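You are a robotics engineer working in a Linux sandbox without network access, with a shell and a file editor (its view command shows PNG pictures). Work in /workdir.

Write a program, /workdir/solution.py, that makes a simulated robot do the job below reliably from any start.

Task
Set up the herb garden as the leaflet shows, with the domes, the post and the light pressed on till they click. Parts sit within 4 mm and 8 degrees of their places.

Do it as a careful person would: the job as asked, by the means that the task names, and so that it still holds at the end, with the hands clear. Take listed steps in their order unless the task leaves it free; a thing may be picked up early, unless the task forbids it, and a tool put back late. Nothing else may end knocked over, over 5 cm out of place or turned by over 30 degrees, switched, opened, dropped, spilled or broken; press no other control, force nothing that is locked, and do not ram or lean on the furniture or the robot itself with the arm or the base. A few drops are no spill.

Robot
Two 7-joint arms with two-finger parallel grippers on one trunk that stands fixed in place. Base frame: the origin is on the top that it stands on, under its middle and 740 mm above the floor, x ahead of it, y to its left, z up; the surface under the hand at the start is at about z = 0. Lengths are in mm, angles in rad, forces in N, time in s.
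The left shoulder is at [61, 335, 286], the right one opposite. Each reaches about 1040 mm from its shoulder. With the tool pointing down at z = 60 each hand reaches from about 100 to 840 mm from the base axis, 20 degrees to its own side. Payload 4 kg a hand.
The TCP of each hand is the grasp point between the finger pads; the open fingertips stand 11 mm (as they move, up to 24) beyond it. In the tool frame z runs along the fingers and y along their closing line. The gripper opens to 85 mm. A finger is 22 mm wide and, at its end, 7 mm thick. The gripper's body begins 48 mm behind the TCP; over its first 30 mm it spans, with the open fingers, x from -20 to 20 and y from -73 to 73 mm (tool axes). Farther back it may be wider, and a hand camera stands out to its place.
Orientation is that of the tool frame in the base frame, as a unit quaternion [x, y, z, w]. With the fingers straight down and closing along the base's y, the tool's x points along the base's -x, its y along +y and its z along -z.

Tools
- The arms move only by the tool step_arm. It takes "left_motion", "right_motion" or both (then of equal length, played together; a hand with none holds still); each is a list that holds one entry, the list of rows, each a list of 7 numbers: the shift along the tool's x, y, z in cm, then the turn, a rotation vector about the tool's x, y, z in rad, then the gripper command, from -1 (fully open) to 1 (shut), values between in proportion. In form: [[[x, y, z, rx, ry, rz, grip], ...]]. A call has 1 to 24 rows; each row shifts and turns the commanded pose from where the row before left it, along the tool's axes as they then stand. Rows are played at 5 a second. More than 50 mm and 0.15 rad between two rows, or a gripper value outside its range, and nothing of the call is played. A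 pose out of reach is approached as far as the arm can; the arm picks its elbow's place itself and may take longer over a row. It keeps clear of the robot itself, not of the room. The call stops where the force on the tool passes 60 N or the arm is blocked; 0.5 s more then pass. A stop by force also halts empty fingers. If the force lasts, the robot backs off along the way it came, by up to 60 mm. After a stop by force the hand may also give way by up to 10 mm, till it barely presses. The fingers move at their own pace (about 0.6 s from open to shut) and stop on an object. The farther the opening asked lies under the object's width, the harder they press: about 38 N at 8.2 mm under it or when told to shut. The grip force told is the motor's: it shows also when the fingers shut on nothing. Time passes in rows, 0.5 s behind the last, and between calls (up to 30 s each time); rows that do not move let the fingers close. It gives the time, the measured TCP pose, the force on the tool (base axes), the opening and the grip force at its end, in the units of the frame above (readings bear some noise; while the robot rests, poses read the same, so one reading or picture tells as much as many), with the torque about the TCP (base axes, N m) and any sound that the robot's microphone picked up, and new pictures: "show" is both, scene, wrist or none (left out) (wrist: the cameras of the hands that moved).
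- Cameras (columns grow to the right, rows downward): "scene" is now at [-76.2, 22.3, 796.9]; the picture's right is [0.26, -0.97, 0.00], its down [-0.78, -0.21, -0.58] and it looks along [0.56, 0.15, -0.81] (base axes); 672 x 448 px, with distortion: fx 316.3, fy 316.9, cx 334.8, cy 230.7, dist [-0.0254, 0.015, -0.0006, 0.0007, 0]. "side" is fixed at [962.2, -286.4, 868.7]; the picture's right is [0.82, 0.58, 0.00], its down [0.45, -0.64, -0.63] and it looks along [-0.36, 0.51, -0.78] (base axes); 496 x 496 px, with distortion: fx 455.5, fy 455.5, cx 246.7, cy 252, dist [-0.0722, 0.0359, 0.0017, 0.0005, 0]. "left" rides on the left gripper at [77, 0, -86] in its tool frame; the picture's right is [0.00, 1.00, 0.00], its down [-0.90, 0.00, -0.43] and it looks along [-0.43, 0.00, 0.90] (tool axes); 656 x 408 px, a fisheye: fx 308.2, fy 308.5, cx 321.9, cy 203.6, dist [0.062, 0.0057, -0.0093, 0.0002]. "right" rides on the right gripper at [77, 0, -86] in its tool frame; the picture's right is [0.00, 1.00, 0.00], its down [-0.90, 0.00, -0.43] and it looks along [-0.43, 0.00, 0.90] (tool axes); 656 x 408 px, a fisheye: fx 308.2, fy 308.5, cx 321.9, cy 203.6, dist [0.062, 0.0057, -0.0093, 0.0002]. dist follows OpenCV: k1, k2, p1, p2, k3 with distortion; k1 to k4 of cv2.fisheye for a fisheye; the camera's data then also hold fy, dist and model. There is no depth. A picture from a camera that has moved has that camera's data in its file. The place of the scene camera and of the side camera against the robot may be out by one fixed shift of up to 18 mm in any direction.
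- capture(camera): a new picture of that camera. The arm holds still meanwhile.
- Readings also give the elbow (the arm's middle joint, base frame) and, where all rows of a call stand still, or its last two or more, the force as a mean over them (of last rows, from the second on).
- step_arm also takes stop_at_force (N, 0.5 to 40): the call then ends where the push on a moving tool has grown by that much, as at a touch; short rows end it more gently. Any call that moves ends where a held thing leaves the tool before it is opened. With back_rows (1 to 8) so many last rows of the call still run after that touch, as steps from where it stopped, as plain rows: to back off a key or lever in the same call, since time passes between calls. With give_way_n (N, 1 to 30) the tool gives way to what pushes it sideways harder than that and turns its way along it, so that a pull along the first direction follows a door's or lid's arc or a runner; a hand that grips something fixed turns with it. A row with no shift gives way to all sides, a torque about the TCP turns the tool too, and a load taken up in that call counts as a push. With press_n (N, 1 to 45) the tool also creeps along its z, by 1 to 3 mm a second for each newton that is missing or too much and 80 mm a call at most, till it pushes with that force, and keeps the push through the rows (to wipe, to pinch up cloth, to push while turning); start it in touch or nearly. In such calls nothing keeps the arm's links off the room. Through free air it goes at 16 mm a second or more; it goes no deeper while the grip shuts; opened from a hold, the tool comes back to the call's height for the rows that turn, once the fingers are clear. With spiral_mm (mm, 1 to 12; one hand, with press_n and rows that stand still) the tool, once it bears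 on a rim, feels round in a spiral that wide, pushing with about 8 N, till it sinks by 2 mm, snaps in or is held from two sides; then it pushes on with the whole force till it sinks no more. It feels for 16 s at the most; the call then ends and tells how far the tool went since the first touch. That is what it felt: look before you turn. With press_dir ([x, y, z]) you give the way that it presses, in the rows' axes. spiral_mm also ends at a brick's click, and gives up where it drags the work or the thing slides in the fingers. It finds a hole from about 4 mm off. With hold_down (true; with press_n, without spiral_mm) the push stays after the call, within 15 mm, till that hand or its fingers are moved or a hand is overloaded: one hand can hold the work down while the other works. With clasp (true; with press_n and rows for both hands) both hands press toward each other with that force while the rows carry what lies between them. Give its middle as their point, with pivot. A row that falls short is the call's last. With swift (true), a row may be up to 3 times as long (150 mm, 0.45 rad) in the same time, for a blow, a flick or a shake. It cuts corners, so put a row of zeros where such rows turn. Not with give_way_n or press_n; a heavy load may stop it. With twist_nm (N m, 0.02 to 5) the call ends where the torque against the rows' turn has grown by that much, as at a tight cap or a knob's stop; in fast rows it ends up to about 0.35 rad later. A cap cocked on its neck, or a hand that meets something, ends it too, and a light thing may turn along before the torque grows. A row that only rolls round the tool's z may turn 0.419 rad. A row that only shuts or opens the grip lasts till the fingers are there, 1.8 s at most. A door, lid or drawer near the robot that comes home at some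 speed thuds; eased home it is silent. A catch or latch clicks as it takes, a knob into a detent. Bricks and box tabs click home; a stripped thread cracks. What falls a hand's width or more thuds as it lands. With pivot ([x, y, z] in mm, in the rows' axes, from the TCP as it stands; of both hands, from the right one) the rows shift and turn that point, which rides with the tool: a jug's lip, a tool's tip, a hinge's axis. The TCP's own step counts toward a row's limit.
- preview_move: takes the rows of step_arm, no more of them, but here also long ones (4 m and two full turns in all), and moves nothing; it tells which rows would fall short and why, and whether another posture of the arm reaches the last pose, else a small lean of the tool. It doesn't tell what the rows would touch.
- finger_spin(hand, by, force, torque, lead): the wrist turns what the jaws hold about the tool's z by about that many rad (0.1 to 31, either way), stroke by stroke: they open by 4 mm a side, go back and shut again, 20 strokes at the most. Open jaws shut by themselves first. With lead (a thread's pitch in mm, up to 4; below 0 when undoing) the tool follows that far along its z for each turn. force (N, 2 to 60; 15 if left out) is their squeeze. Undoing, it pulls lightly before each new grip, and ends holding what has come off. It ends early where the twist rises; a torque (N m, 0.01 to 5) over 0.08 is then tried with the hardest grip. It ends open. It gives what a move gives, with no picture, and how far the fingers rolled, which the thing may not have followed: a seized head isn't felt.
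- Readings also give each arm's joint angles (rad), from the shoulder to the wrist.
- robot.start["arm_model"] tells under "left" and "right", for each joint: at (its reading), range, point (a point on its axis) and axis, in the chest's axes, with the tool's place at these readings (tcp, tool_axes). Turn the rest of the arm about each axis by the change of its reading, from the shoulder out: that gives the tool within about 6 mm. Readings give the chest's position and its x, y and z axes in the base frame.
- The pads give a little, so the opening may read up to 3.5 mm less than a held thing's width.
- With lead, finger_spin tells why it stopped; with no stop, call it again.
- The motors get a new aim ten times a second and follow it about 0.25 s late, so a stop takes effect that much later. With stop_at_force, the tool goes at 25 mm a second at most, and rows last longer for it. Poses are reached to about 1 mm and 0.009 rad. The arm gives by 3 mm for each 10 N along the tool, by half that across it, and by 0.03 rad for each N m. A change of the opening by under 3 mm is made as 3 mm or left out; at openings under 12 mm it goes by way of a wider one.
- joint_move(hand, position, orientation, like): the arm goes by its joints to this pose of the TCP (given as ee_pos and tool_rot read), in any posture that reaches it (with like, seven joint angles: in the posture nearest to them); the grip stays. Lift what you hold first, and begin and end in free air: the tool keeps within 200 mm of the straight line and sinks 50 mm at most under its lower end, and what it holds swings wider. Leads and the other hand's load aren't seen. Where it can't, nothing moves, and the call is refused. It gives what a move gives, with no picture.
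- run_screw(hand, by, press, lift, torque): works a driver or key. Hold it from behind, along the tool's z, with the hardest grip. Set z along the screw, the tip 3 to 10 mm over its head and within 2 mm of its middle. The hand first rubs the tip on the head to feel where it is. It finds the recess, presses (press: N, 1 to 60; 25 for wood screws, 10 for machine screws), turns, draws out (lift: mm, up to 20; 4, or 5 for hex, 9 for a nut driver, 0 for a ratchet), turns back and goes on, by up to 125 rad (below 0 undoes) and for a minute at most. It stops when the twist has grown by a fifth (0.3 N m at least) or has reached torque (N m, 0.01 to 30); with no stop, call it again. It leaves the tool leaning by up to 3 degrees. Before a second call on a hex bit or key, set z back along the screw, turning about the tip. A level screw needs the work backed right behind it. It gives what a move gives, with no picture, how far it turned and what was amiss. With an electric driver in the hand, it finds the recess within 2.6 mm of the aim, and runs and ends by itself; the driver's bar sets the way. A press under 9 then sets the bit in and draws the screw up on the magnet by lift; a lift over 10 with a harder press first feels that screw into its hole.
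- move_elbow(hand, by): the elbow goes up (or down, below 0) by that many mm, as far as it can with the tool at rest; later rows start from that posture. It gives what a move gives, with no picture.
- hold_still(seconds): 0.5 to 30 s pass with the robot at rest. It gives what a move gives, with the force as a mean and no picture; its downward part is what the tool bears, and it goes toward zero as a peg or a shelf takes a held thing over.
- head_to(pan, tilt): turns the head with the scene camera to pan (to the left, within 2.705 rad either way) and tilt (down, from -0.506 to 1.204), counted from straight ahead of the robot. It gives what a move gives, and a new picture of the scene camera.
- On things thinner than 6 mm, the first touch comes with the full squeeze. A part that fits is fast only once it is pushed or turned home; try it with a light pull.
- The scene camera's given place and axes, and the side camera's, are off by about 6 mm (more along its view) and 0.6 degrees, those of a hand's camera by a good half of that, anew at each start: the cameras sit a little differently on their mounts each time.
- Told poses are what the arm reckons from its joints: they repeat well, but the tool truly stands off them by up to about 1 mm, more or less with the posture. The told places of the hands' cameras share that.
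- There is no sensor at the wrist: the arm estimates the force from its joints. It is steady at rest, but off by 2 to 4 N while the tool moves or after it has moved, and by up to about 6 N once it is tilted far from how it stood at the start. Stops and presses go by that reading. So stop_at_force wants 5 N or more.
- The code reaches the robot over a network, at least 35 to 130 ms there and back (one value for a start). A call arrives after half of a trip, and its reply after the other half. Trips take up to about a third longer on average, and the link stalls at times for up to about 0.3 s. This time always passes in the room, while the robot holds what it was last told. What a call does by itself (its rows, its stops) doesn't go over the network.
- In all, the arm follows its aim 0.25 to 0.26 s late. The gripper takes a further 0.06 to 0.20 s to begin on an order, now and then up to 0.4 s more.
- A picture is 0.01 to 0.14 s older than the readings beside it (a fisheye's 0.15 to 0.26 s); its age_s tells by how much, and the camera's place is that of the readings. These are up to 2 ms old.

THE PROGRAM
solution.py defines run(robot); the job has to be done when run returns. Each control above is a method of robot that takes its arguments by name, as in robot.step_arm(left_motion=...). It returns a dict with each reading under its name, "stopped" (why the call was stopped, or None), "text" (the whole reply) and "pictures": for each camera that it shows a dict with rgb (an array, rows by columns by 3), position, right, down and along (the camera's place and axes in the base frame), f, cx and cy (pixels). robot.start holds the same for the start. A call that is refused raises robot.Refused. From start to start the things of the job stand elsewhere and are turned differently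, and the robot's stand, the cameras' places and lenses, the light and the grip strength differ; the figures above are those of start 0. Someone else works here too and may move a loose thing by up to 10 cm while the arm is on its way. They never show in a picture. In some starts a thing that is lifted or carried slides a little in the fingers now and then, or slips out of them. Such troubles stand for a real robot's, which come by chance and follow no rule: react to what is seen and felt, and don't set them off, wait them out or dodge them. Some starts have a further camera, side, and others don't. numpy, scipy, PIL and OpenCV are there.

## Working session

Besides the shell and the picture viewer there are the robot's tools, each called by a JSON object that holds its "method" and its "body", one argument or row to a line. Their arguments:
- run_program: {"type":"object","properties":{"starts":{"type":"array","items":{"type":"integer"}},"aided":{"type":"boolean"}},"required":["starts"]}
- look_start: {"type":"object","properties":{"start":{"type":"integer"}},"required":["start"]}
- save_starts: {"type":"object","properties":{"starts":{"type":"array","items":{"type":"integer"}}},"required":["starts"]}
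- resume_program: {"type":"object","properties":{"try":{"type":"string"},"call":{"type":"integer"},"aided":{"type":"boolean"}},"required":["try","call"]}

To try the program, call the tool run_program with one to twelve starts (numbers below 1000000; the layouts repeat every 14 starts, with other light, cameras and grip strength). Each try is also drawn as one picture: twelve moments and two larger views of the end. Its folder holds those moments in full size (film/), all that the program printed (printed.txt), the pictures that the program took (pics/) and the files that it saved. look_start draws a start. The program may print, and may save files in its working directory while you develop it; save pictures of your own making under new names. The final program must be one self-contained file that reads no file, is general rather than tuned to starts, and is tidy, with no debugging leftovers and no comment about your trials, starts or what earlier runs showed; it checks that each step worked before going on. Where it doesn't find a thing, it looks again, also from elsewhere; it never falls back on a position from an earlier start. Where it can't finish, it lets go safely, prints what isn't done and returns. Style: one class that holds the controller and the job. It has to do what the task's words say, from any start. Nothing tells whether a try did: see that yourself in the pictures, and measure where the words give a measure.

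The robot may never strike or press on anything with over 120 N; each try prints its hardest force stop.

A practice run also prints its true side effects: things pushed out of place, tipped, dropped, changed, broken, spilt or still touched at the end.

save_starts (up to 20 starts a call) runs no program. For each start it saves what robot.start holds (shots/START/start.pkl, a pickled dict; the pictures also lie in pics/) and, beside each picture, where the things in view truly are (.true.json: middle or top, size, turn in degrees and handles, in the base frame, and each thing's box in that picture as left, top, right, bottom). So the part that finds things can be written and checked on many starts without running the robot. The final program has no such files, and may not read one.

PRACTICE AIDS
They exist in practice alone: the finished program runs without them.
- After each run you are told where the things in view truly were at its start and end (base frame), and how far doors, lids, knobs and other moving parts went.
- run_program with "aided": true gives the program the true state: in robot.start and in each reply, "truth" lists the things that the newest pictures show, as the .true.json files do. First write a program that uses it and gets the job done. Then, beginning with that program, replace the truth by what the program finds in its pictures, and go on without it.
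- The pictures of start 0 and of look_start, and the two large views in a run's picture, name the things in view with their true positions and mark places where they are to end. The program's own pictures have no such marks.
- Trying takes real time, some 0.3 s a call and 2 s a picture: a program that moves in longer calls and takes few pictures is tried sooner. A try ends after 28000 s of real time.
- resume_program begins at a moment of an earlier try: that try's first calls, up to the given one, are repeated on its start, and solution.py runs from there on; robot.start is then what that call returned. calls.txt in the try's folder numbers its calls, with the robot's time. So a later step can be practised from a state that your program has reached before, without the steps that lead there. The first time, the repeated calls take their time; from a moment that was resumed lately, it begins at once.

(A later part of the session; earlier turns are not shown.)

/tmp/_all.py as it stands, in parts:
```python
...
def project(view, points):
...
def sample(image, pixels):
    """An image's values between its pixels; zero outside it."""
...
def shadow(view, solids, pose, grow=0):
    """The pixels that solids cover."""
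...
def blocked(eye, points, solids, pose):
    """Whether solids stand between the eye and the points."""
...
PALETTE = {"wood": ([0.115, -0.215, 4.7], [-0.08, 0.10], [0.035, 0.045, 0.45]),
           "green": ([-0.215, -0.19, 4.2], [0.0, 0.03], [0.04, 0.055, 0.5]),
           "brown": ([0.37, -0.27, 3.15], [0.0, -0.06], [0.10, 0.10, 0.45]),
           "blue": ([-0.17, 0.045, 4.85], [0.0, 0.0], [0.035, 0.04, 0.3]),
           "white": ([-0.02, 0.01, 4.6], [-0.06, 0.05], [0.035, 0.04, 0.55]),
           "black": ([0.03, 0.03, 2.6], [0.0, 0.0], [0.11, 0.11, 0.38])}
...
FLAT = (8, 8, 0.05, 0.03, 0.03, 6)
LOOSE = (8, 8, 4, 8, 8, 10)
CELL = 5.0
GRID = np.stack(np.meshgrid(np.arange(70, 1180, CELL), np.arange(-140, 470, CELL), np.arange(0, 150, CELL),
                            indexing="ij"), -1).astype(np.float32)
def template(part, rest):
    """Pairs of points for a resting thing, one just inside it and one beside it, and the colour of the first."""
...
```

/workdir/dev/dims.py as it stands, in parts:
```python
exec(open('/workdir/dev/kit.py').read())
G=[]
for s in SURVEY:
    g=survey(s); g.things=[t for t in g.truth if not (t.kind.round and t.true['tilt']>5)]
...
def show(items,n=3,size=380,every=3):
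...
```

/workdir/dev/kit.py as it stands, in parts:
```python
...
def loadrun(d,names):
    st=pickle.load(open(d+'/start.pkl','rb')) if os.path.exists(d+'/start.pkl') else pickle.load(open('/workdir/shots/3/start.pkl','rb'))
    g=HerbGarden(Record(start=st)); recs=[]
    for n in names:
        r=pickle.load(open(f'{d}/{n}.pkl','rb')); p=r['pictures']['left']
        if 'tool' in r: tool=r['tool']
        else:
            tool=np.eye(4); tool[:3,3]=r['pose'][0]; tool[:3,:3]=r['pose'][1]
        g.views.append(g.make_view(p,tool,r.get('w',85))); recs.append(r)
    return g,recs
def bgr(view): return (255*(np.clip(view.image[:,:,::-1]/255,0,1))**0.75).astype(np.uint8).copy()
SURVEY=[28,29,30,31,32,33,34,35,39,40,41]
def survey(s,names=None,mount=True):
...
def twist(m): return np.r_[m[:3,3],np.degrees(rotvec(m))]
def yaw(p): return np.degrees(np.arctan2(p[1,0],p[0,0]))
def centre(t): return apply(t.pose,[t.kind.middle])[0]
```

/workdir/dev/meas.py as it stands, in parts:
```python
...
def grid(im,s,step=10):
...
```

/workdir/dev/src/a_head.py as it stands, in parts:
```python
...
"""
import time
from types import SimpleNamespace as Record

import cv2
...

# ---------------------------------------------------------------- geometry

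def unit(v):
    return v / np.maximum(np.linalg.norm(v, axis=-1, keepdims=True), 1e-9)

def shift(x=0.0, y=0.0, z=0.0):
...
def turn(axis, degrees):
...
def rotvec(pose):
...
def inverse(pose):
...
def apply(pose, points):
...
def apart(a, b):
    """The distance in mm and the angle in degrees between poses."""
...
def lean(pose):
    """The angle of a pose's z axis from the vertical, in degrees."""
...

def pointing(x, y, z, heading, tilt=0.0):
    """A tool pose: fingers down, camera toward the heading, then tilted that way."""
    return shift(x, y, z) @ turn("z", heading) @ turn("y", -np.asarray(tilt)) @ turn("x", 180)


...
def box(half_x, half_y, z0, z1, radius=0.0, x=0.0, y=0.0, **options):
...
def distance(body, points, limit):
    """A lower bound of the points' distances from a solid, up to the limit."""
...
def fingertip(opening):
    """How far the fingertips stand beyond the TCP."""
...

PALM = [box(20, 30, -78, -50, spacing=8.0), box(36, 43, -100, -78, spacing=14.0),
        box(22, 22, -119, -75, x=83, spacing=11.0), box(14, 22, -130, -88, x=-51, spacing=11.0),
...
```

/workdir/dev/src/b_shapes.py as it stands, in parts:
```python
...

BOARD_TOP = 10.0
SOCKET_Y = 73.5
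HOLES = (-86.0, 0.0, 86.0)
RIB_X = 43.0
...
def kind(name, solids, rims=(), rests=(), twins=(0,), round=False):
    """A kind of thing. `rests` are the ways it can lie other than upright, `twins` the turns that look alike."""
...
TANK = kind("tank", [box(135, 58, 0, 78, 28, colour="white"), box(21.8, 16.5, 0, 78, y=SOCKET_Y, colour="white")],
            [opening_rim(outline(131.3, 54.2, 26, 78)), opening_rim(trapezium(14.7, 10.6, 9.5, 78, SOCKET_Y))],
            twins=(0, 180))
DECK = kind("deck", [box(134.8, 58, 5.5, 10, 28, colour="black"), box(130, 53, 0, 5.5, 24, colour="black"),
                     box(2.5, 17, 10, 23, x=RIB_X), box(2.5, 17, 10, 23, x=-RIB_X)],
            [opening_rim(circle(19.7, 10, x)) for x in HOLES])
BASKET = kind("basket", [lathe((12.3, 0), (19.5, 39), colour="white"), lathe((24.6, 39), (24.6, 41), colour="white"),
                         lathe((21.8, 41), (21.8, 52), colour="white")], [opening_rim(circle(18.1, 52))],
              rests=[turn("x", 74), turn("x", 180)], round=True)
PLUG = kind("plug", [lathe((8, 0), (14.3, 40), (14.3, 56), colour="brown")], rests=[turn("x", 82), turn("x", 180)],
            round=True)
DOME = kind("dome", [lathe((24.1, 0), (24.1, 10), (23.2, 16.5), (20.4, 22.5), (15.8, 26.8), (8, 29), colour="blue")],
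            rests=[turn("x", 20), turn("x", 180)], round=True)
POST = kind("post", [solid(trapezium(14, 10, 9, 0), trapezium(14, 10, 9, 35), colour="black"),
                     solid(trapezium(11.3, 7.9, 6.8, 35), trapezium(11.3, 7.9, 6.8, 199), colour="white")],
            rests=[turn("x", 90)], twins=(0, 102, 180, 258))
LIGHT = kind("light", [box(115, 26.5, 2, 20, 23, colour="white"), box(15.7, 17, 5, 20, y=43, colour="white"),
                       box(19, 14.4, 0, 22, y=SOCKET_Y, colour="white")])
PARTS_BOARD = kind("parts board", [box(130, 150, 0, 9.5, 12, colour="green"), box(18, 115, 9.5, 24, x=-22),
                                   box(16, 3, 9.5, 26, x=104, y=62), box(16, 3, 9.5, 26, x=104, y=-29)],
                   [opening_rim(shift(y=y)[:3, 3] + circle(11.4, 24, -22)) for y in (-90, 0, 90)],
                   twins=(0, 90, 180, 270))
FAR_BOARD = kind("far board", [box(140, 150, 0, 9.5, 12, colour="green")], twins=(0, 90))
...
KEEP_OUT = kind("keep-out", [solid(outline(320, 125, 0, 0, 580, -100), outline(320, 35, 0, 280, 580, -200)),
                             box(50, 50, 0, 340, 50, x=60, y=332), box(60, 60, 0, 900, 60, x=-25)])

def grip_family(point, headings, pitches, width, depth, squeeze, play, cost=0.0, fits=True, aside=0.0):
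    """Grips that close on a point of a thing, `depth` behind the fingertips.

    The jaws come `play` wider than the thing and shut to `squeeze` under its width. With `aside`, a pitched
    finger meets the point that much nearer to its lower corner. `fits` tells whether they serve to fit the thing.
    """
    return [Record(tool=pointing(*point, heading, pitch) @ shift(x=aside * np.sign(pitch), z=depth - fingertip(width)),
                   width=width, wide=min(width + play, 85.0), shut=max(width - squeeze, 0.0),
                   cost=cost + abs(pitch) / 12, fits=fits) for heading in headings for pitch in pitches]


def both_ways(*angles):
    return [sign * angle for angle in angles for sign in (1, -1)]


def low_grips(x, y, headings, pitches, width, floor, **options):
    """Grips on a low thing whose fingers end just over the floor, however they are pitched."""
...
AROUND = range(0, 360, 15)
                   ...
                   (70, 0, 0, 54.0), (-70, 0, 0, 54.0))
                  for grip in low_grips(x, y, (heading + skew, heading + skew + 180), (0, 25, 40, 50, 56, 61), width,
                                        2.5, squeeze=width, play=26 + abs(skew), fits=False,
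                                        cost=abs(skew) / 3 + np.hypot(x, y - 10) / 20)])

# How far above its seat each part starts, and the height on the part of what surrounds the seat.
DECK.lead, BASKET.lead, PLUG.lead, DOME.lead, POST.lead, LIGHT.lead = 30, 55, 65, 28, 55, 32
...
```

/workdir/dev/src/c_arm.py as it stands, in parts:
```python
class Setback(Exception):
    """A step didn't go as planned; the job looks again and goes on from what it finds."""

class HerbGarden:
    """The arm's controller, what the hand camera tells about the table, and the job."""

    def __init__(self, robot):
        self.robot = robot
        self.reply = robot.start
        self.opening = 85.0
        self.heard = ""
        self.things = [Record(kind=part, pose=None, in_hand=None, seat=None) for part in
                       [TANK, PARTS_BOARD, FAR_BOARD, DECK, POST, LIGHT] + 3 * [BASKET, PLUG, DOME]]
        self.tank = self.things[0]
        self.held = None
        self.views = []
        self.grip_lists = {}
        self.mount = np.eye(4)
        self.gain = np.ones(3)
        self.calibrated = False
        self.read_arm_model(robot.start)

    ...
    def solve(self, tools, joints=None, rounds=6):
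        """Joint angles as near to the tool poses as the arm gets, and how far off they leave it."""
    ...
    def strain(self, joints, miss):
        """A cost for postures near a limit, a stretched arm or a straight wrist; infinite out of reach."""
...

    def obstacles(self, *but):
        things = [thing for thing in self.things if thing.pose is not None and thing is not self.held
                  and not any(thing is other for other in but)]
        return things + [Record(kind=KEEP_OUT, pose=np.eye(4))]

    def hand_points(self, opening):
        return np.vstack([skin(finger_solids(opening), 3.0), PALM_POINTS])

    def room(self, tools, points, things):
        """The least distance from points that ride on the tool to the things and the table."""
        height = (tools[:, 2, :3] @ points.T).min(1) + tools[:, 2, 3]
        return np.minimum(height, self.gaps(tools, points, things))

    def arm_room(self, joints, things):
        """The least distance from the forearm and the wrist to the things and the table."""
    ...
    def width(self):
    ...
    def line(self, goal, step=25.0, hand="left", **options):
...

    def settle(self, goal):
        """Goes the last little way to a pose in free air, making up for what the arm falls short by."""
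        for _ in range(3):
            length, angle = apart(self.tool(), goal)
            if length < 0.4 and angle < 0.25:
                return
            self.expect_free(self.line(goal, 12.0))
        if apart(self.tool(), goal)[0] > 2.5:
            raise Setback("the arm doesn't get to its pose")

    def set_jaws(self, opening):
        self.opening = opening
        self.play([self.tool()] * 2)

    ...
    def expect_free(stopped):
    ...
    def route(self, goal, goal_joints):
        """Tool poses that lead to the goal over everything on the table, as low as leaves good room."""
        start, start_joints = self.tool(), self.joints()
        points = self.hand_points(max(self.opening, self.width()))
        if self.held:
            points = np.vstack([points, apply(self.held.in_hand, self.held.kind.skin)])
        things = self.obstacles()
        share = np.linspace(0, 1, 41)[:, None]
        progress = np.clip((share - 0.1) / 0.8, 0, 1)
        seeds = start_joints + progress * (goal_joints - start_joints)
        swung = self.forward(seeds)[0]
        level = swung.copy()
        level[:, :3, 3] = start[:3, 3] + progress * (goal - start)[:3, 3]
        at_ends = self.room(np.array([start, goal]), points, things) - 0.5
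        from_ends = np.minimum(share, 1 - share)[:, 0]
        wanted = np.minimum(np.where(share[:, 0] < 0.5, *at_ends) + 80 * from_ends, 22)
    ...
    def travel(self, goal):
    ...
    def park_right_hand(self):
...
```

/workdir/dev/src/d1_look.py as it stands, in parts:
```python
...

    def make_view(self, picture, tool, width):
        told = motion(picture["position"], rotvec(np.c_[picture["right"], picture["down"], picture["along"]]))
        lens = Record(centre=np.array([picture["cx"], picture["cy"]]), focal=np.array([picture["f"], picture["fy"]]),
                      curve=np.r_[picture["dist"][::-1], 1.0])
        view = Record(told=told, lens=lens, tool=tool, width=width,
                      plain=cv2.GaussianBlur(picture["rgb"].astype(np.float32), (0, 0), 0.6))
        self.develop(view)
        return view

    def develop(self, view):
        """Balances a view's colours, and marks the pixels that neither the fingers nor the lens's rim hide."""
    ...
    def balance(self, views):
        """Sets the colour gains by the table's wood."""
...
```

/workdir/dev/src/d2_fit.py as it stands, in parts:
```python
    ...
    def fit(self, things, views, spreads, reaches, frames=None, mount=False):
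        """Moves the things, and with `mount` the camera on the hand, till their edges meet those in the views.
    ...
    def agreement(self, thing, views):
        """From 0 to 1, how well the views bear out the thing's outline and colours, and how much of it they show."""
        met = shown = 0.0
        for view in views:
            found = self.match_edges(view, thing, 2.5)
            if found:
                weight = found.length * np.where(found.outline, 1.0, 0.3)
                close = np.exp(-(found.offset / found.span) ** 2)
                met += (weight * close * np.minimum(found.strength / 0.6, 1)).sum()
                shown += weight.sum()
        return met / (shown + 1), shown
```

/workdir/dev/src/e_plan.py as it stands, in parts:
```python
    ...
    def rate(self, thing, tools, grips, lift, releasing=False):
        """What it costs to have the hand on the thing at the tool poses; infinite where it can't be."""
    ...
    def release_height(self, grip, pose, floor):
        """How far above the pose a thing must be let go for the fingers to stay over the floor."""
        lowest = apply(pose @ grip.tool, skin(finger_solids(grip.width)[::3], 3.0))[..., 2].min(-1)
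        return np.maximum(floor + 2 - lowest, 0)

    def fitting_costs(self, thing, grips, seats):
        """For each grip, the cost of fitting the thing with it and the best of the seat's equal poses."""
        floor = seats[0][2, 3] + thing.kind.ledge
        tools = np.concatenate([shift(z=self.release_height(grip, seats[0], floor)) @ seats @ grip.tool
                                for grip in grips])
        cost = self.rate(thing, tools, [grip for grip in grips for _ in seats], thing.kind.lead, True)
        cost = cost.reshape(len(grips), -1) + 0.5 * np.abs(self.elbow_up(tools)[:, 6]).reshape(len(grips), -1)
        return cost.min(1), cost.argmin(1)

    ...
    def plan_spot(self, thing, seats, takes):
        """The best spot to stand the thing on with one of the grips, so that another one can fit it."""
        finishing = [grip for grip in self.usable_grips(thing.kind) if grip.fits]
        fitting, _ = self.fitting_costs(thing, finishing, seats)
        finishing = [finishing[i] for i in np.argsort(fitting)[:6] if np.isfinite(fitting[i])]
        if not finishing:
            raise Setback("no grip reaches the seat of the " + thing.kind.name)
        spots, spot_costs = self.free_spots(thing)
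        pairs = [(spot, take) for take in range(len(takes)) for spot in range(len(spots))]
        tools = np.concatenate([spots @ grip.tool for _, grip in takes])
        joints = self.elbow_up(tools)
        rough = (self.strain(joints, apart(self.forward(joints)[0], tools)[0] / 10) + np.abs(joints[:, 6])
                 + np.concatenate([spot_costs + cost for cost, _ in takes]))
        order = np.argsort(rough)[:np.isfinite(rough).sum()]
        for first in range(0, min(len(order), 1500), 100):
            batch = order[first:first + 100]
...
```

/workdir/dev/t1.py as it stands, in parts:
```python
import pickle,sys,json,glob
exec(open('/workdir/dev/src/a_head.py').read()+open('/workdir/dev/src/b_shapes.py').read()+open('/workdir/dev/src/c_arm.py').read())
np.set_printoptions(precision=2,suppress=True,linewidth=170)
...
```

View /tmp/m.png

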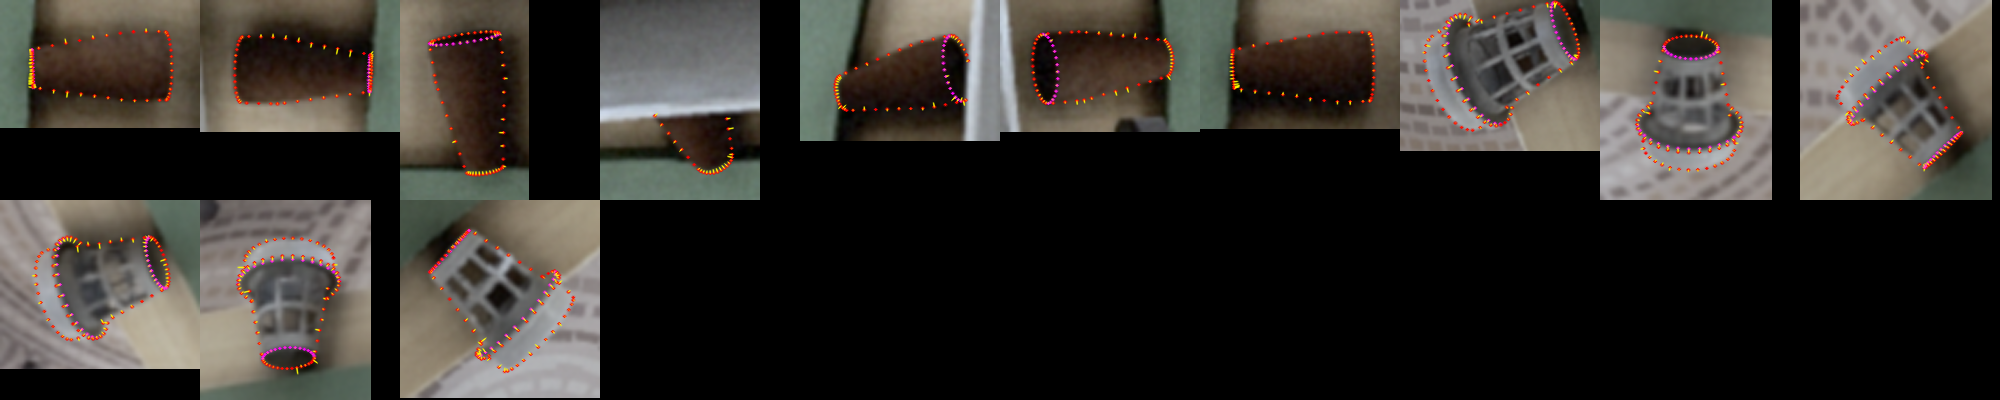

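```bash
cd /workdir; grep -h -i -o "heard.\{0,100\}" runs/*/printed.txt | sort | uniq -c | sort -rn | head; grep -h -o "stop=.\{0,70\}" runs/*/printed.txt | cut -c1-60 | sort | uniq -c | sort -rn | head; grep -i -E "press|\[in|\[on|\[down|\[open" -A1 runs/014_start8/printed.txt | cut -c1-210 | head -50; grep -i "dome" -A2 runs/007_start3/printed.txt | cut -c1-220 | head -30
```

```text
      2 heard: snap
      1 heard: snap']
     59 stop=None 
      3 stop=stopped in row 9 (left hand): the force on the tool cha
      3 stop=stopped in row 8 (left hand): the force on the tool cha
      2 stop=None heard: snap
      1 stop=stopped in row 5 (left hand): the force on the tool cha
[down] t=30.2 p=[530.1 216.5 114.7] err=[3.  0.3] F=[-2.6, -0.7, 1.4] w=4.8 f=33.8 q=[ 0.4  0.5  0.1  1.9  0.1  0.4 -0.5] stop=stopped in row 8 (left hand): the force on the tool changed  
[open] t=31.4 p=[530.3 218.  114.8] err=None F=[-1.1, -1.0, 0.7] w=18.9 f=0.1 q=[ 0.4  0.5  0.2  1.9  0.1  0.5 -0.5] stop=None 
   truth grow deck [542.0, 174.0, 84.0] -83.0 0 [72.0, 95.0]
--
[down] t=60.1 p=[761.3 152.1  36.2] err=[0.9 0.3] F=[-1.3, -1.6, 0.3] w=52.1 f=36.1 q=[ 0.8  1.2  0.6  1.1  0.1  0.7 -1.4] stop=stopped in row 9 (left hand): the force on the tool changed  
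[open] t=61.5 p=[760.7 151.6  36. ] err=None F=[-1.6, -0.3, 0.2] w=68.5 f=0.0 q=[ 0.8  1.2  0.6  1.1  0.1  0.7 -1.4] stop=None 
   truth grow light [845.0, 182.0, 21.0] -141.0 0 [10.0, 32.0]
--
[down] t=96.5 p=[661.8 128.5 190.9] err=[1.3 0.4] F=[-1.1, 2.8, 1.5] w=22.1 f=35.6 q=[ 0.3  0.8 -0.5  2.  -0.9 -1.3  0.5] stop=stopped in row 9 (left hand): the force on the tool changed  
[open] t=97.8 p=[661.2 127.9 190.8] err=None F=[-0.6, 4.3, 1.4] w=38.0 f=0.0 q=[ 0.3  0.8 -0.5  2.  -0.9 -1.3  0.5] stop=None 
   truth lamp post [678.0, 132.0, 100.0] 99.0 0 [0.0, 200.0]
--
[in] t=132.1 p=[615.2 183.5 276.8] err=[33.8  0.4] F=[-0.4, -0.5, -0.2] w=12.8 f=35.5 q=[ 0.2  0.7 -0.1  1.   0.   1.5 -2. ] stop=stopped in row 5 (left hand): the force on the tool changed  
   truth lamp post [615.0, 186.0, 178.0] -83.0 0 [78.0, 278.0]
[press 10] t=133.8 p=[614.5 182.9 263.2] err=None F=[-1.2, -0.4, 0.7] w=12.8 f=35.3 q=[ 0.2  0.7 -0.1  1.   0.   1.4 -2. ] stop=None 
   truth lamp post [614.0, 185.0, 165.0] -83.0 0 [64.0, 265.0]
[press 16] t=135.5 p=[615.1 182.7 250. ] err=None F=[-1.6, -0.5, 11.1] w=12.8 f=36.2 q=[ 0.2  0.7 -0.1  1.1  0.   1.4 -2. ] stop=None 
   truth lamp post [615.0, 185.0, 151.0] -83.0 0 [51.0, 251.0]
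[press 22] t=137.1 p=[615.3 182.2 249. ] err=None F=[-2.9, -0.2, 20.0] w=12.8 f=35.8 q=[ 0.2  0.7 -0.1  1.1  0.   1.4 -2. ] stop=None heard: snap
   truth lamp post [615.0, 184.0, 150.0] -83.0 0 [50.0, 250.0]
--
[on] t=175.3 p=[603.2 182.  277.2] err=[10.4  0.2] F=[-2.8, 0.6, -0.5] w=38.0 f=36.0 q=[ 0.9  0.4  0.7  1.7 -0.1  0.7 -0.4] stop=stopped in row 9 (left hand): the force on the tool changed  
   truth grow light [574.0, 178.0, 257.0] -82.0 3 [243.0, 272.0]
[press 10] t=176.9 p=[606.2 182.  277.4] err=None F=[-6.0, -0.1, 5.9] w=38.0 f=35.6 q=[ 0.9  0.4  0.7  1.7 -0.1  0.6 -0.4] stop=None 
   truth grow light [577.0, 178.0, 257.0] -82.0 4 [242.0, 272.0]
[press 16] t=178.6 p=[610.4 182.2 271.8] err=None F=[-6.6, -0.1, 8.2] w=38.0 f=35.7 q=[ 0.9  0.4  0.7  1.7 -0.1  0.6 -0.4] stop=None 
   truth grow light [581.0, 179.0, 252.0] -82.0 4 [236.0, 267.0]
[press 22] t=180.3 p=[617.  182.8 267.5] err=None F=[-5.8, 1.7, 12.5] w=38.0 f=35.3 q=[ 0.9  0.4  0.7  1.7 -0.1  0.6 -0.4] stop=None 
   truth grow light [587.0, 179.0, 247.0] -83.0 3 [232.0, 263.0]
[press 30] t=182.0 p=[625.  184.  266.7] err=None F=[-7.2, 0.6, 25.1] w=38.0 f=36.0 q=[ 0.8  0.4  0.7  1.7 -0.1  0.6 -0.4] stop=None 
   truth grow light [595.0, 180.0, 249.0] -83.0 1 [235.0, 263.0]
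[press 40] t=183.7 p=[632.4 184.3 256.1] err=None F=[-3.9, 1.1, 27.1] w=38.0 f=36.1 q=[ 0.8  0.5  0.6  1.7 -0.1  0.6 -0.3] stop=None heard: snap
   truth grow light [602.0, 181.0, 246.0] -82.0 4 [230.0, 261.0]
   truth grow dome [574.0, 216.0, 102.0] -90.0 1 [87.0, 117.0]
t=128.4 left at [574.5 216.3 111.4] err [ 0.5 -0.1 -0.3] 0.42 F [-0.2, 0.7, 7.7] T [-0.15, -0.08, -0.02] w 47.7 28.8 q [0.325, 0.705, 0.182, 1.503, -0.143, 0.942, -1.674] stop None {}
   truth grow dome [575.0, 216.0, 102.0] -90.0 0 [87.0, 116.0]
t=130.1 left at [574.7 216.3 111.3] err [ 0.2  0.  -0.1] 0.0 F [-1.3, 1.0, 11.3] T [-0.14, -0.05, -0.04] w 47.7 28.7 q [0.325, 0.705, 0.182, 1.504, -0.143, 0.942, -1.674] stop None {}
   truth grow dome [575.0, 216.0, 102.0] -90.0 0 [87.0, 116.0]
t=131.8 left at [574.6 216.2 110.3] err [-0.1 -0.1 -1. ] 0.11 F [-4.2, 1.9, 17.7] T [-0.18, -0.04, -0.05] w 47.7 28.9 q [0.325, 0.707, 0.182, 1.506, -0.145, 0.937, -1.672] stop None {}
   >> ['heard: snap']
   truth grow dome [575.0, 216.0, 101.0] -90.0 0 [86.0, 115.0]
t=133.4 left at [574.9 216.1 110.2] err [ 0.3 -0.1 -0.1] 0.16 F [-6.4, 2.4, 24.8] T [-0.13, 0.09, -0.05] w 47.7 28.6 q [0.325, 0.709, 0.182, 1.504, -0.145, 0.941, -1.672] stop None {}
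   truth grow dome [575.0, 216.0, 101.0] -90.0 0 [86.0, 115.0]
t=135.3 left at [574.9 216.1 110.2] err [0. 0. 0.] 0.0 F [-1.1, 1.2, 0.0] T [-0.2, -0.24, -0.07] w 65.1 0.1 q [0.325, 0.707, 0.183, 1.504, -0.147, 0.941, -1.672] stop None {}
t=136.5 left at [573.6 216.2 155.9] err [ -0.7   0.2 -14.1] 0.0 F [-0.1, 1.2, -0.3] T [-0.26, -0.07, -0.03] w 65.1 0.0 q [0.332, 0.646, 0.195, 1.452, -0.134, 1.054, -1.681] stop None {}
   truth grow dome [575.0, 216.0, 101.0] -90.0 0 [86.0, 115.0]
t=138.1 left at [572.9 216.2 205.9] err [ -1.4   0.2 -14.1] 0.08 F [-0.5, 0.5, 0.3] T [-0.1, -0.15, -0.17] w 65.1 0.2 q [0.339, 0.592, 0.208, 1.377, -0.124, 1.183, -1.691] stop None {}
```

```bash
cd /workdir; python - <<'E'
s=open('/workdir/dev/src/b_shapes.py').read()
old=s[s.index('def grip_family'):s.index('def both_ways')]
new='''def grip_family(point, headings, pitches, width, depth, squeeze, play, cost=0.0, fits=True, aside=0.0, skew=0.0):
    """Grips that close on a point of a thing, `depth` behind the fingertips.

    The jaws come `play` wider than the thing and shut to `squeeze` under its width. With `aside`, a pitched
    finger meets the point that much nearer to its lower corner. With `skew` they come turned by that angle and
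    straighten the thing as they shut. `fits` tells whether the grips serve to fit the thing.
    """
    def tool(heading, pitch):
        return pointing(*point, heading, pitch) @ shift(x=aside * np.sign(pitch), z=depth - fingertip(width))

    return [Record(tool=tool(heading + skew, pitch), hold=tool(heading, pitch), width=width,
                   wide=min(width + play, 85.0), shut=max(width - squeeze, 0.0), cost=cost + abs(pitch) / 12, fits=fits)
            for heading in headings for pitch in pitches]


'''
s=s.replace(old,new)
s=s.replace('''low_grips(x, y, (heading + skew, heading + skew + 180), (0, 25, 40, 50, 56, 61), width,
                                        2.5, squeeze=width, play=26 + abs(skew), fits=False,''','''low_grips(x, y, (heading, heading + 180), (0, 25, 40, 50, 56, 61), width, 2.5,
                                        squeeze=width, play=26 + abs(skew), fits=False, skew=skew,''')
old=s[s.index('# How far above its seat'):]
new='''# For each part: how far above its seat it is brought, how far above it a rim can catch it, the height on the part
# of what surrounds the seat, the push that sets it (N), and where a part that clicks can be pressed from above.
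for _part, *_values in ((DECK, 35, 6, 0, 8, None), (BASKET, 60, 39, 39, 0, None), (PLUG, 70, 49, 49, 0, None),
                        (DOME, 40, 9, -1, 22, (0, 0, 29)), (POST, 55, 28, 0, 30, (0, 0, 199)),
                        (LIGHT, 40, 17, 0, 34, (0, SOCKET_Y, 22))):
    _part.lead, _part.entry, _part.ledge, _part.push, _part.button = _values
APPROACH = 55.0
LIFT = 45.0

# Places, headings and tilts of the tool from which the hand camera sees the whole work area from all sides.
SURVEY = [(520, 330, 200, -90, 40), (330, 170, 230, -80, 0), (300, 300, 200, -130, 15), (400, 200, 200, 0, 15),
          (500, 200, 190, 0, -25), (600, 170, 250, -50, 20), (760, 260, 200, -20, 40), (850, 150, 190, 20, 50),
          (570, 230, 250, 60, 25), (560, 100, 200, 90, 40), (380, 100, 190, 95, 25), (340, 250, 240, 90, 0)]
UNKNOWN = kind("unknown", [box(520, 200, 0, 120, x=620, y=200)])
'''
s=s.replace(old,new); open('/workdir/dev/src/b_shapes.py','w').write(s)

s=open('/workdir/dev/src/c_arm.py').read()
old=s[s.index("        self.things = [Record"):s.index("        self.held = None")]
new='''        self.things = [Record(kind=part, pose=None, last=None, in_hand=None, seated=part is TANK, clicked=False)
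                       for part in [TANK, PARTS_BOARD, FAR_BOARD, DECK, POST, LIGHT] + 3 * [BASKET, PLUG, DOME]]
        self.tank = self.things[0]
        self.seats = self.list_seats()
        self.grip = None
        self.table = None
'''
s=s.replace(old,new)
old=s[s.index("    def obstacles"):s.index("    def hand_points")]
new='''    def obstacles(self, *but):
        things = [thing for thing in self.things if thing.pose is not None and thing is not self.held
                  and not any(thing is other for other in but)]
        return things + [Record(kind=KEEP_OUT, pose=np.eye(4))]

    def hazards(self):
        """What the arm stays away from; while a thing is lost, that is anything low over the table."""
        lost = [thing for thing in self.things if thing.pose is None]
        return (self.obstacles() + [Record(kind=UNKNOWN, pose=np.eye(4))] * bool(lost)
                + [Record(kind=thing.kind, pose=thing.last) for thing in lost if thing.last is not None])

'''
s=s.replace(old,new)
s=s.replace("        things = self.obstacles()\n        share =","        things = self.hazards()\n        share =")
old=s[s.index("    def settle"):s.index("    def set_jaws")]
new='''    def settle(self, goal, point=(0.0, 0.0, 0.0)):
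        """Goes the last little way to a pose, then makes up for what a point on the tool falls short by."""
        self.expect_free(self.line(goal, 12.0, **({"stop_at_force": 10} if self.held is None else {})))
        for _ in range(3):
            miss = (apply(goal, [point]) - apply(self.tool(), [point]))[0]
            if np.linalg.norm(miss) < 0.6:
                return
            self.expect_free(self.line(shift(*miss) @ self.tool()))
        if np.linalg.norm(miss) > 3:
            raise Setback("the arm doesn't get to its pose")

'''
s=s.replace(old,new)
open('/workdir/dev/src/c_arm.py','w').write(s)

s=open('/workdir/dev/src/d1_look.py').read()
s=s.replace('''    def make_view(''','''    def look(self):
        self.reply = self.robot.hold_still(seconds=0.5)
        if self.held:
            self.held.pose = self.tool() @ self.held.in_hand
        return self.make_view(self.robot.capture(camera="left")["pictures"]["left"], self.tool(), self.width())

    def look_from(self, tools):
        """Views from those of the tool poses that the arm gets to."""
        views = []
        for tool in tools:
            try:
                self.travel(tool)
            except Setback:
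                self.rise()
            views.append(self.look())
        return views

    def vantages(self, point, count, away=170.0):
        """Tool poses from which the camera sees a point from sides as different as can be."""
        heading, tilt = (grid.ravel() for grid in np.meshgrid(np.arange(0, 360, 30), [-15, 0, 20, 40, 55]))
        tools = np.concatenate([pointing(*point, heading, tilt) @ shift(z=-back) for back in (away, away + 70)])
        joints, miss = self.solve(tools)
        things, eyes = self.hazards(), apply(tools, [CAMERA])[:, 0]
        cost = self.strain(joints, miss) + np.linalg.norm(eyes - point, axis=1) / 30
        cost[(self.room(tools, self.hand_points(85.0), things) < 20) | (self.arm_room(joints, things) < 15)] = np.inf
        for thing in self.obstacles():
            if min(distance(body, apply(inverse(thing.pose), [point]), 15.0)[0] for body in thing.kind.solids) > 10:
                cost += 15 * np.array([blocked(eye, [point], thing.kind.solids, thing.pose)[0] for eye in eyes])
        ways, chosen, at = unit(eyes - point), [], self.joints()
        while len(chosen) < count and np.isfinite(cost).any():
            chosen.append(np.argmin(cost + 1.5 * np.abs(joints - at).max(1)))
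            cost = cost + 25 * np.exp((ways @ ways[chosen[-1]] - 1) / 0.15)
            at = joints[chosen[-1]]
        return tools[chosen]

    def make_view(''')
open('/workdir/dev/src/d1_look.py','w').write(s)
s=open('/workdir/dev/src/a_head.py').read()
s=s.replace("PALM = [box","CAMERA = (77.0, 0.0, -86.0)\nPALM = [box"); open('/workdir/dev/src/a_head.py','w').write(s)
s=open('/workdir/dev/src/d2_fit.py').read()
s=s.replace("weight = found.length * np.where(found.outline, 1.0, 0.3)","weight = found.length * np.where(found.outline | (thing.kind.edges.colour[found.index] == \"\"), 1, 0.4)")
open('/workdir/dev/src/d2_fit.py','w').write(s)
E
cat > dev/src/d3_find.py <<'E'

    # ------------------------------------------------------------ finding things

    def of_kind(self, *parts):
        return [thing for part in parts for thing in self.things if thing.kind is part]

    def hulls(self, views):
        """For each cell of the grid and each colour, how well the views agree that the cell has that colour."""
        cells = GRID.reshape(-1, 3)
        total = np.zeros((len(cells), len(PALETTE) + 1), np.float32)
        for view in views:
            pixels = project(view, cells)
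            seen = np.flatnonzero(sample(view.clear, pixels) > 0.99)
            if self.tank.pose is not None:
                behind = seen[sample(shadow(view, TANK.solids, self.tank.pose), pixels[seen]) > 0]
                hidden = blocked(view.camera[:3, 3], cells[behind], TANK.solids, self.tank.pose)
                seen = np.setdiff1d(seen, behind[hidden], True)
            total[seen] += sample(np.dstack([*view.shares.values(), view.clear]), pixels[seen])
        return (total[:, :-1] / np.maximum(total[:, -1:], 2)).reshape(GRID.shape[:3] + (-1,))

    @staticmethod
    def guesses(part, hulls, floors):
        """Resting poses in which a kind of thing fills its colours' hulls, with their scores, the best first."""
        def values(spots, cells, colours):
            x, y, z = (np.clip(spots[:, axis, None] + cells[:, axis], 0, GRID.shape[axis] - 1) for axis in range(3))
            return hulls[x, y, z, colours] ** 3

        stride = 1 + int(part.radius / 100)
        spots = np.argwhere(np.ones(GRID.shape[:2] + (1,), bool)[::stride, ::stride]) * stride
        out = []
        for rest in part.rests:
            pairs, colours = template(part, rest)
            headings = np.arange(0, 360, 360 if part.round and abs(rest[2, 2]) > 0.99 else 10)
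            for pose in np.concatenate([shift(z=floor) @ turn("z", headings) for floor in floors]):
                inner, outer = np.round(apply(pose, pairs) / CELL).astype(int).swapaxes(0, 1)
                near = spots[values(spots, inner[:10], colours[:10]).mean(1) > 0.15]
                for count, least in ((30, 0.08), (len(pairs), 0.12)):
                    score = (values(near, inner[:count], colours[:count])
                             - values(near, outer[:count], colours[:count])).mean(1)
                    near, score = near[score > least], score[score > least]
                out += [(score[i], shift(*GRID[tuple(near[i])]) @ pose @ rest, rest) for i in np.argsort(-score)[:60]]
        return sorted(out, key=lambda guess: -guess[0])

    def find(self, part, views, hulls, floors=(0, BOARD_TOP), within=(-np.inf, np.inf)):
        """Looks for the missing things of a kind between two values of x; those that it finds get their poses."""
        missing = [thing for thing in self.of_kind(part) if thing.pose is None]
        others = [thing for thing in self.obstacles() if "board" not in thing.kind.name + part.name]
        tried, found = [], []
        for score, pose, rest in self.guesses(part, hulls, floors) if missing else []:
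            middle = apply(pose, [part.middle])[0]
            if (any(np.linalg.norm(middle - at) < min(0.7 * part.radius, 60) and way is rest and axis @ pose[:3, 2] > 0.88
                    for at, way, axis in tried) or not within[0] < middle[0] < within[1]
                    or not self.on_table(middle, 0) or self.overlaps(part, pose, others)):
                continue
            tried.append((middle, rest, pose[:3, 2]))
            for twin in part.twins:
                guess = Record(kind=part, pose=pose @ turn("z", twin), score=score, twin=twin)
                self.fit([guess], views, [LOOSE if hasattr(part, "grips") else FLAT], (10, 6, 3, 2))
                guess.agreement, shown = self.agreement(guess, views)
                found += [guess] * (guess.agreement > 0.55 and shown > 20)
            if len(tried) >= (8 + 10 * len(missing) if part.round else 3):
                break
        for guess in sorted(found, key=lambda guess: -guess.agreement - 0.1 * guess.score):
            if missing and not self.overlaps(part, guess.pose, others):
                others.append(missing.pop(0))
                others[-1].pose = guess.pose
                self.level(others[-1], views)

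    def level(self, thing, views):
        """Stands a thing that is all but upright truly so, and gives a round one a level x axis."""
        if thing.kind.round:
            axis = thing.pose[:3, 2]
            thing.pose = shift(*thing.pose[:3, 3]) @ turn("z", np.degrees(np.arctan2(axis[0], -axis[1]))) @ turn(
                "x", lean(thing.pose))
        floors = np.array([0, BOARD_TOP, DECK_TOP])
        floor = floors[np.abs(floors - thing.pose[2, 3]).argmin()]
        if lean(thing.pose) < (4 if thing.kind.round else 1) and abs(thing.pose[2, 3] - floor) < 2.5:
            thing.pose = shift(*thing.pose[:2, 3], floor) @ turn("z", heading_of(thing.pose))
            self.fit([thing], views, [FLAT], (3, 2))

    @staticmethod
    def overlaps(part, pose, things):
        """Whether a thing at a pose would lie partly within one of the things."""
        core = apply(pose, part.middle + 0.7 * (part.skin - part.middle))
        return any((distance(body, apply(inverse(thing.pose), core), 1.0) < 0).mean() > 0.1
                   for thing in things for body in thing.kind.solids)

    def on_table(self, points, margin):
        return (points[..., :2] @ self.table[:, :2].T + self.table[:, 2]).max(-1) < -margin

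    def bare_height(self, points):
        """The height of the table or board under points; not a number off the table."""
        height = np.where(self.on_table(points, 25), 0.0, np.nan)
        for board in self.of_kind(PARTS_BOARD, FAR_BOARD):
            local = apply(inverse(board.pose), points * [1, 1, 0] + [0, 0, 5])
            height[distance(board.kind.solids[0], local, 1.0) < 0] = BOARD_TOP
        return height

    def calibrate(self, views):
        """Finds the colour cast, the table's outline and how the camera truly sits on the hand."""
        self.balance(views)
        for view in views:
            self.develop(view)
        hulls = self.hulls(views)
        top = cv2.erode((hulls[:, :, 0, :2].sum(2) > 0.6).astype(np.uint8), np.ones((3, 3), np.uint8))
        _, labels, sizes, _ = cv2.connectedComponentsWithStats(top)
        cells = np.isin(labels, 1 + np.flatnonzero(sizes[1:, cv2.CC_STAT_AREA] > 300))
        self.table = ConvexHull(GRID[:, :, 0, :2][cells]).equations - [0, 0, 1.5 * CELL]
        marks = [Record(kind=part, pose=pose) for part in (TANK, DECK) for pose in
                 [pose for _, pose, _ in self.guesses(part, hulls, (0,))[:40]
                  if not self.overlaps(part, pose, self.obstacles())][:1]]
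        self.fit(marks, views, [(8, 8, 10 * (mark.kind is DECK) + 0.05, 0.03, 0.03, 6) for mark in marks],
                 (14, 10, 7, 4, 2.5, 2), mount=True)
        self.calibrated = True
        for view in views:
            self.develop(view)

    def find_missing(self, views):
        if self.tank.pose is None:
            self.find_garden(views)
        if self.tank.pose is not None:
            hulls, middle = self.hulls(views), self.tank.pose[0, 3]
            on_garden = (DECK_TOP,) if self.seats[0].thing else (DECK_TOP - 6,)
            for part in (DECK, LIGHT, PLUG, DOME, BASKET, POST):
                self.find(part, views, hulls)
                self.find(part, views, hulls, on_garden)
            self.find(PARTS_BOARD, views, hulls, (0,), (-np.inf, middle))
            self.find(FAR_BOARD, views, hulls, (0,), (middle, np.inf))
        return all(thing.pose is not None for thing in self.things)

    def find_garden(self, views):
        """Finds the tank, by the deck once that is on it, and with it all that has been fitted."""
        deck = self.seats[0].thing
        if deck is None:
            return self.find(TANK, views, self.hulls(views), (0,))
        self.find(DECK, views, self.hulls(views), (deck.last[2, 3],))
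        if deck.pose is None:
            return
        options = []
        for twin in (0, 180):
            move = shift(*deck.pose[:2, 3], 0) @ turn("z", heading_of(deck.pose) + twin - heading_of(deck.last)) @ shift(
                *-deck.last[:2, 3], 0)
            guess = Record(kind=TANK, pose=move @ self.tank.last)
            options.append((self.agreement(guess, views)[0] + 0.05 * move[0, 0], move))
        for thing in self.things:
            if thing.seated:
                thing.pose = max(options, key=lambda option: option[0])[1] @ thing.last
        self.follow_garden(views)

    def survey(self):
        """Looks over the table, calibrates the camera and finds everything."""
        views = self.look_from([pointing(*place) for place in SURVEY])
        self.calibrate(views)
        if not self.find_missing(views):
            self.search(views)
        self.fit(self.things, views, [FLAT if lean(thing.pose) < 0.5 else LOOSE for thing in self.things],
                 (3, 2, 2), mount=True)
        for thing in self.things:
            self.level(thing, views)

    def search(self, views=()):
        """Looks for what is missing: around where it was last, then over the whole table, then from elsewhere."""
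        views = list(views)
        places = [apply(thing.last, [thing.kind.middle])[0] for thing in self.things
                  if thing.pose is None and thing.last is not None]
        rounds = [lambda: self.vantages(np.r_[places[0][:2], 40], 4, 200.0)] * bool(places)
        rounds += [lambda: [pointing(*place) for place in SURVEY]] * (not views)
        rounds += [lambda x=x: np.concatenate([self.vantages(np.array([x, y, 20.0]), 3) for y in (60, 340)])
                   for x in (230, 450, 700, 950)]
        for tools in rounds:
            views += self.look_from(tools())
            if self.find_missing(views):
                return
        raise Stuck("not found: " + ", ".join(thing.kind.name for thing in self.things if thing.pose is None))

    # ------------------------------------------------------------ keeping track

    def lose(self, thing):
        for other in self.things:
            if other.pose is not None and (other is thing or thing.seated and other.seated):
                other.last, other.pose = other.pose, None

    def follow(self, thing, views, spread=FLAT):
        """Fits a resting thing to new views; returns whether it is still there, as far as they show."""
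        before = thing.pose
        if self.agreement(thing, views)[1] < 8:
            return True
        self.fit([thing], views, [spread], (7, 4, 2.5, 2))
        if self.agreement(thing, views)[0] > 0.5:
            return True
        thing.pose = before
        return False

    def follow_garden(self, views):
        """Follows the tank with all that is on it; returns whether it is still there."""
        deck = self.seats[0].thing
        anchor = deck or self.tank
        before = anchor.pose
        there = self.follow(anchor, views)
        for thing in self.things:
            if thing.seated and thing is not anchor:
                thing.pose = anchor.pose @ inverse(before) @ thing.pose
        return there

    def check(self, view, *but):
        """Makes sure that what the view shows is where it was."""
        gone = [] if self.follow_garden([view]) else [self.tank]
        for thing in self.obstacles(*but)[:-1]:
            if not thing.seated:
                agreement, shown = self.agreement(thing, [view])
                gone += [thing] * bool(agreement < 0.3 and shown > max(12, thing.kind.radius / 3))
        for thing in gone:
            self.lose(thing)
        if gone:
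            raise Setback("moved: " + ", ".join(thing.kind.name for thing in gone))

    def fit_in_hand(self, view):
        """Measures how the held thing sits between the fingers."""
        thing, best = self.held, None
        for spread, reaches in (((1.5, 0.4, 1.0, 1.5, 3, 1.5), (5, 3, 2, 1.5)),
                                ((6, 0.6, 6, 3, 12, 3), (14, 10, 7, 4, 2.5, 1.5))):
            thing.pose = view.tool @ thing.in_hand
            self.fit([thing], [view], [spread], reaches, [view.tool])
            agreement = self.agreement(thing, [view])[0]
            if best is None or agreement > best[0] + 0.03:
                best = agreement, thing.pose
        thing.pose = best[1]
        thing.in_hand = inverse(view.tool) @ thing.pose
        return best[0]
E
cat > dev/src/f_job.py <<'E'

    # ------------------------------------------------------------ handling

    def rise(self):
        """Backs the hand out along its fingers and lifts it clear of the table."""
        if self.held is None and self.tool()[2, 3] < 150:
            self.line(self.tool() @ shift(z=-30), 10.0)
        lowest = self.hand_points(85.0)
        if self.held:
            lowest = np.vstack([lowest, apply(self.held.in_hand, self.held.kind.corners)])
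        self.line(shift(z=max(145 - apply(self.tool(), lowest)[:, 2].min(), 30)) @ self.tool(), 15.0)

    def holding(self):
        return self.width() > max(self.grip.shut + 0.8, 2.0) and abs(self.width() - self.grip.width) < 9

    def fetch(self, thing, grip):
        """Picks a thing up, looking at it once more on the way."""
        self.opening = grip.wide
        self.travel(thing.pose @ grip.tool @ shift(z=-APPROACH))
        view, before = self.look(), thing.pose
        self.check(view, thing)
        if not self.follow(thing, [view], (4, 4, 0.3, 0.3, 0.3, 0.01 if thing.kind.round and lean(before) < 5 else 4)):
            self.lose(thing)
            raise Setback("moved: " + thing.kind.name)
        if apart(before, thing.pose)[0] > 4:
            raise Setback("shifted: " + thing.kind.name)
        goal = thing.pose @ grip.tool
        self.grip = grip
        try:
            self.settle(goal @ shift(z=-25))
            self.settle(goal)
            self.set_jaws(grip.shut)
            if not self.holding():
                raise Setback("the fingers missed the " + thing.kind.name)
        except Setback:
            self.set_jaws(grip.wide)
            self.lose(thing)
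            raise
        self.held = thing
        thing.in_hand = shift(*(inverse(self.tool()) @ goal)[:3, 3] * [1, 0, 1]) @ inverse(grip.hold)
        self.expect_free(self.line(shift(z=LIFT) @ goal, 12.0))
        self.fit_in_hand(self.look())

    def hover(self, pose_of, lead):
        """Brings the held thing over a pose and looks; returns the tool pose that puts it there."""
        thing = self.held
        self.travel(shift(z=lead) @ pose_of() @ inverse(thing.in_hand))
        view = self.look()
        if not self.holding():
            raise Setback("the " + thing.kind.name + " slipped out")
        self.fit_in_hand(view)
        self.check(view)
        return view

    def let_go(self):
        thing, grip = self.held, self.grip
        thing.pose = self.tool() @ thing.in_hand
        self.set_jaws(min(grip.width + 12, grip.wide))
        self.held = None
        self.expect_free(self.line(self.tool() @ shift(z=-APPROACH), 12.0))

    def set_down(self, spot):
        """Stands the held thing on a spot."""
        thing = self.held
        self.hover(lambda: spot, LIFT)
        goal = spot @ inverse(thing.in_hand)
        self.settle(shift(z=8) @ goal)
        self.line(shift(z=-4) @ goal, 3.0, stop_at_force=6)
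        self.let_go()
        thing.pose = shift(*thing.pose[:2, 3], spot[2, 3]) @ turn("z", heading_of(thing.pose))
        if not self.follow(thing, [self.look()], (3, 3, 0.3, 0.3, 0.3, 3)):
            self.lose(thing)
            raise Setback("the " + thing.kind.name + " didn't stay")

    def press(self, force, rows, **options):
        """Pushes straight down; returns whether something clicked."""
        self.heard = ""
        self.play([self.tool()] * rows, press_n=force, press_dir=(-self.tool()[2, :3]).tolist(), **options)
        return "snap" in self.heard or "click" in self.heard

    def insert(self, seat, index):
        """Puts the held thing into its seat, presses it home and lets go."""
        thing, part = self.held, self.held.kind
        view = self.hover(lambda: self.seat_poses(seat)[index], part.lead)
        if part is POST:
            self.follow(self.tank, [view], (1, 1, 0.05, 0.03, 0.03, 0.4))
        pose = self.seat_poses(seat)[index]
        goal = pose @ inverse(thing.in_hand)
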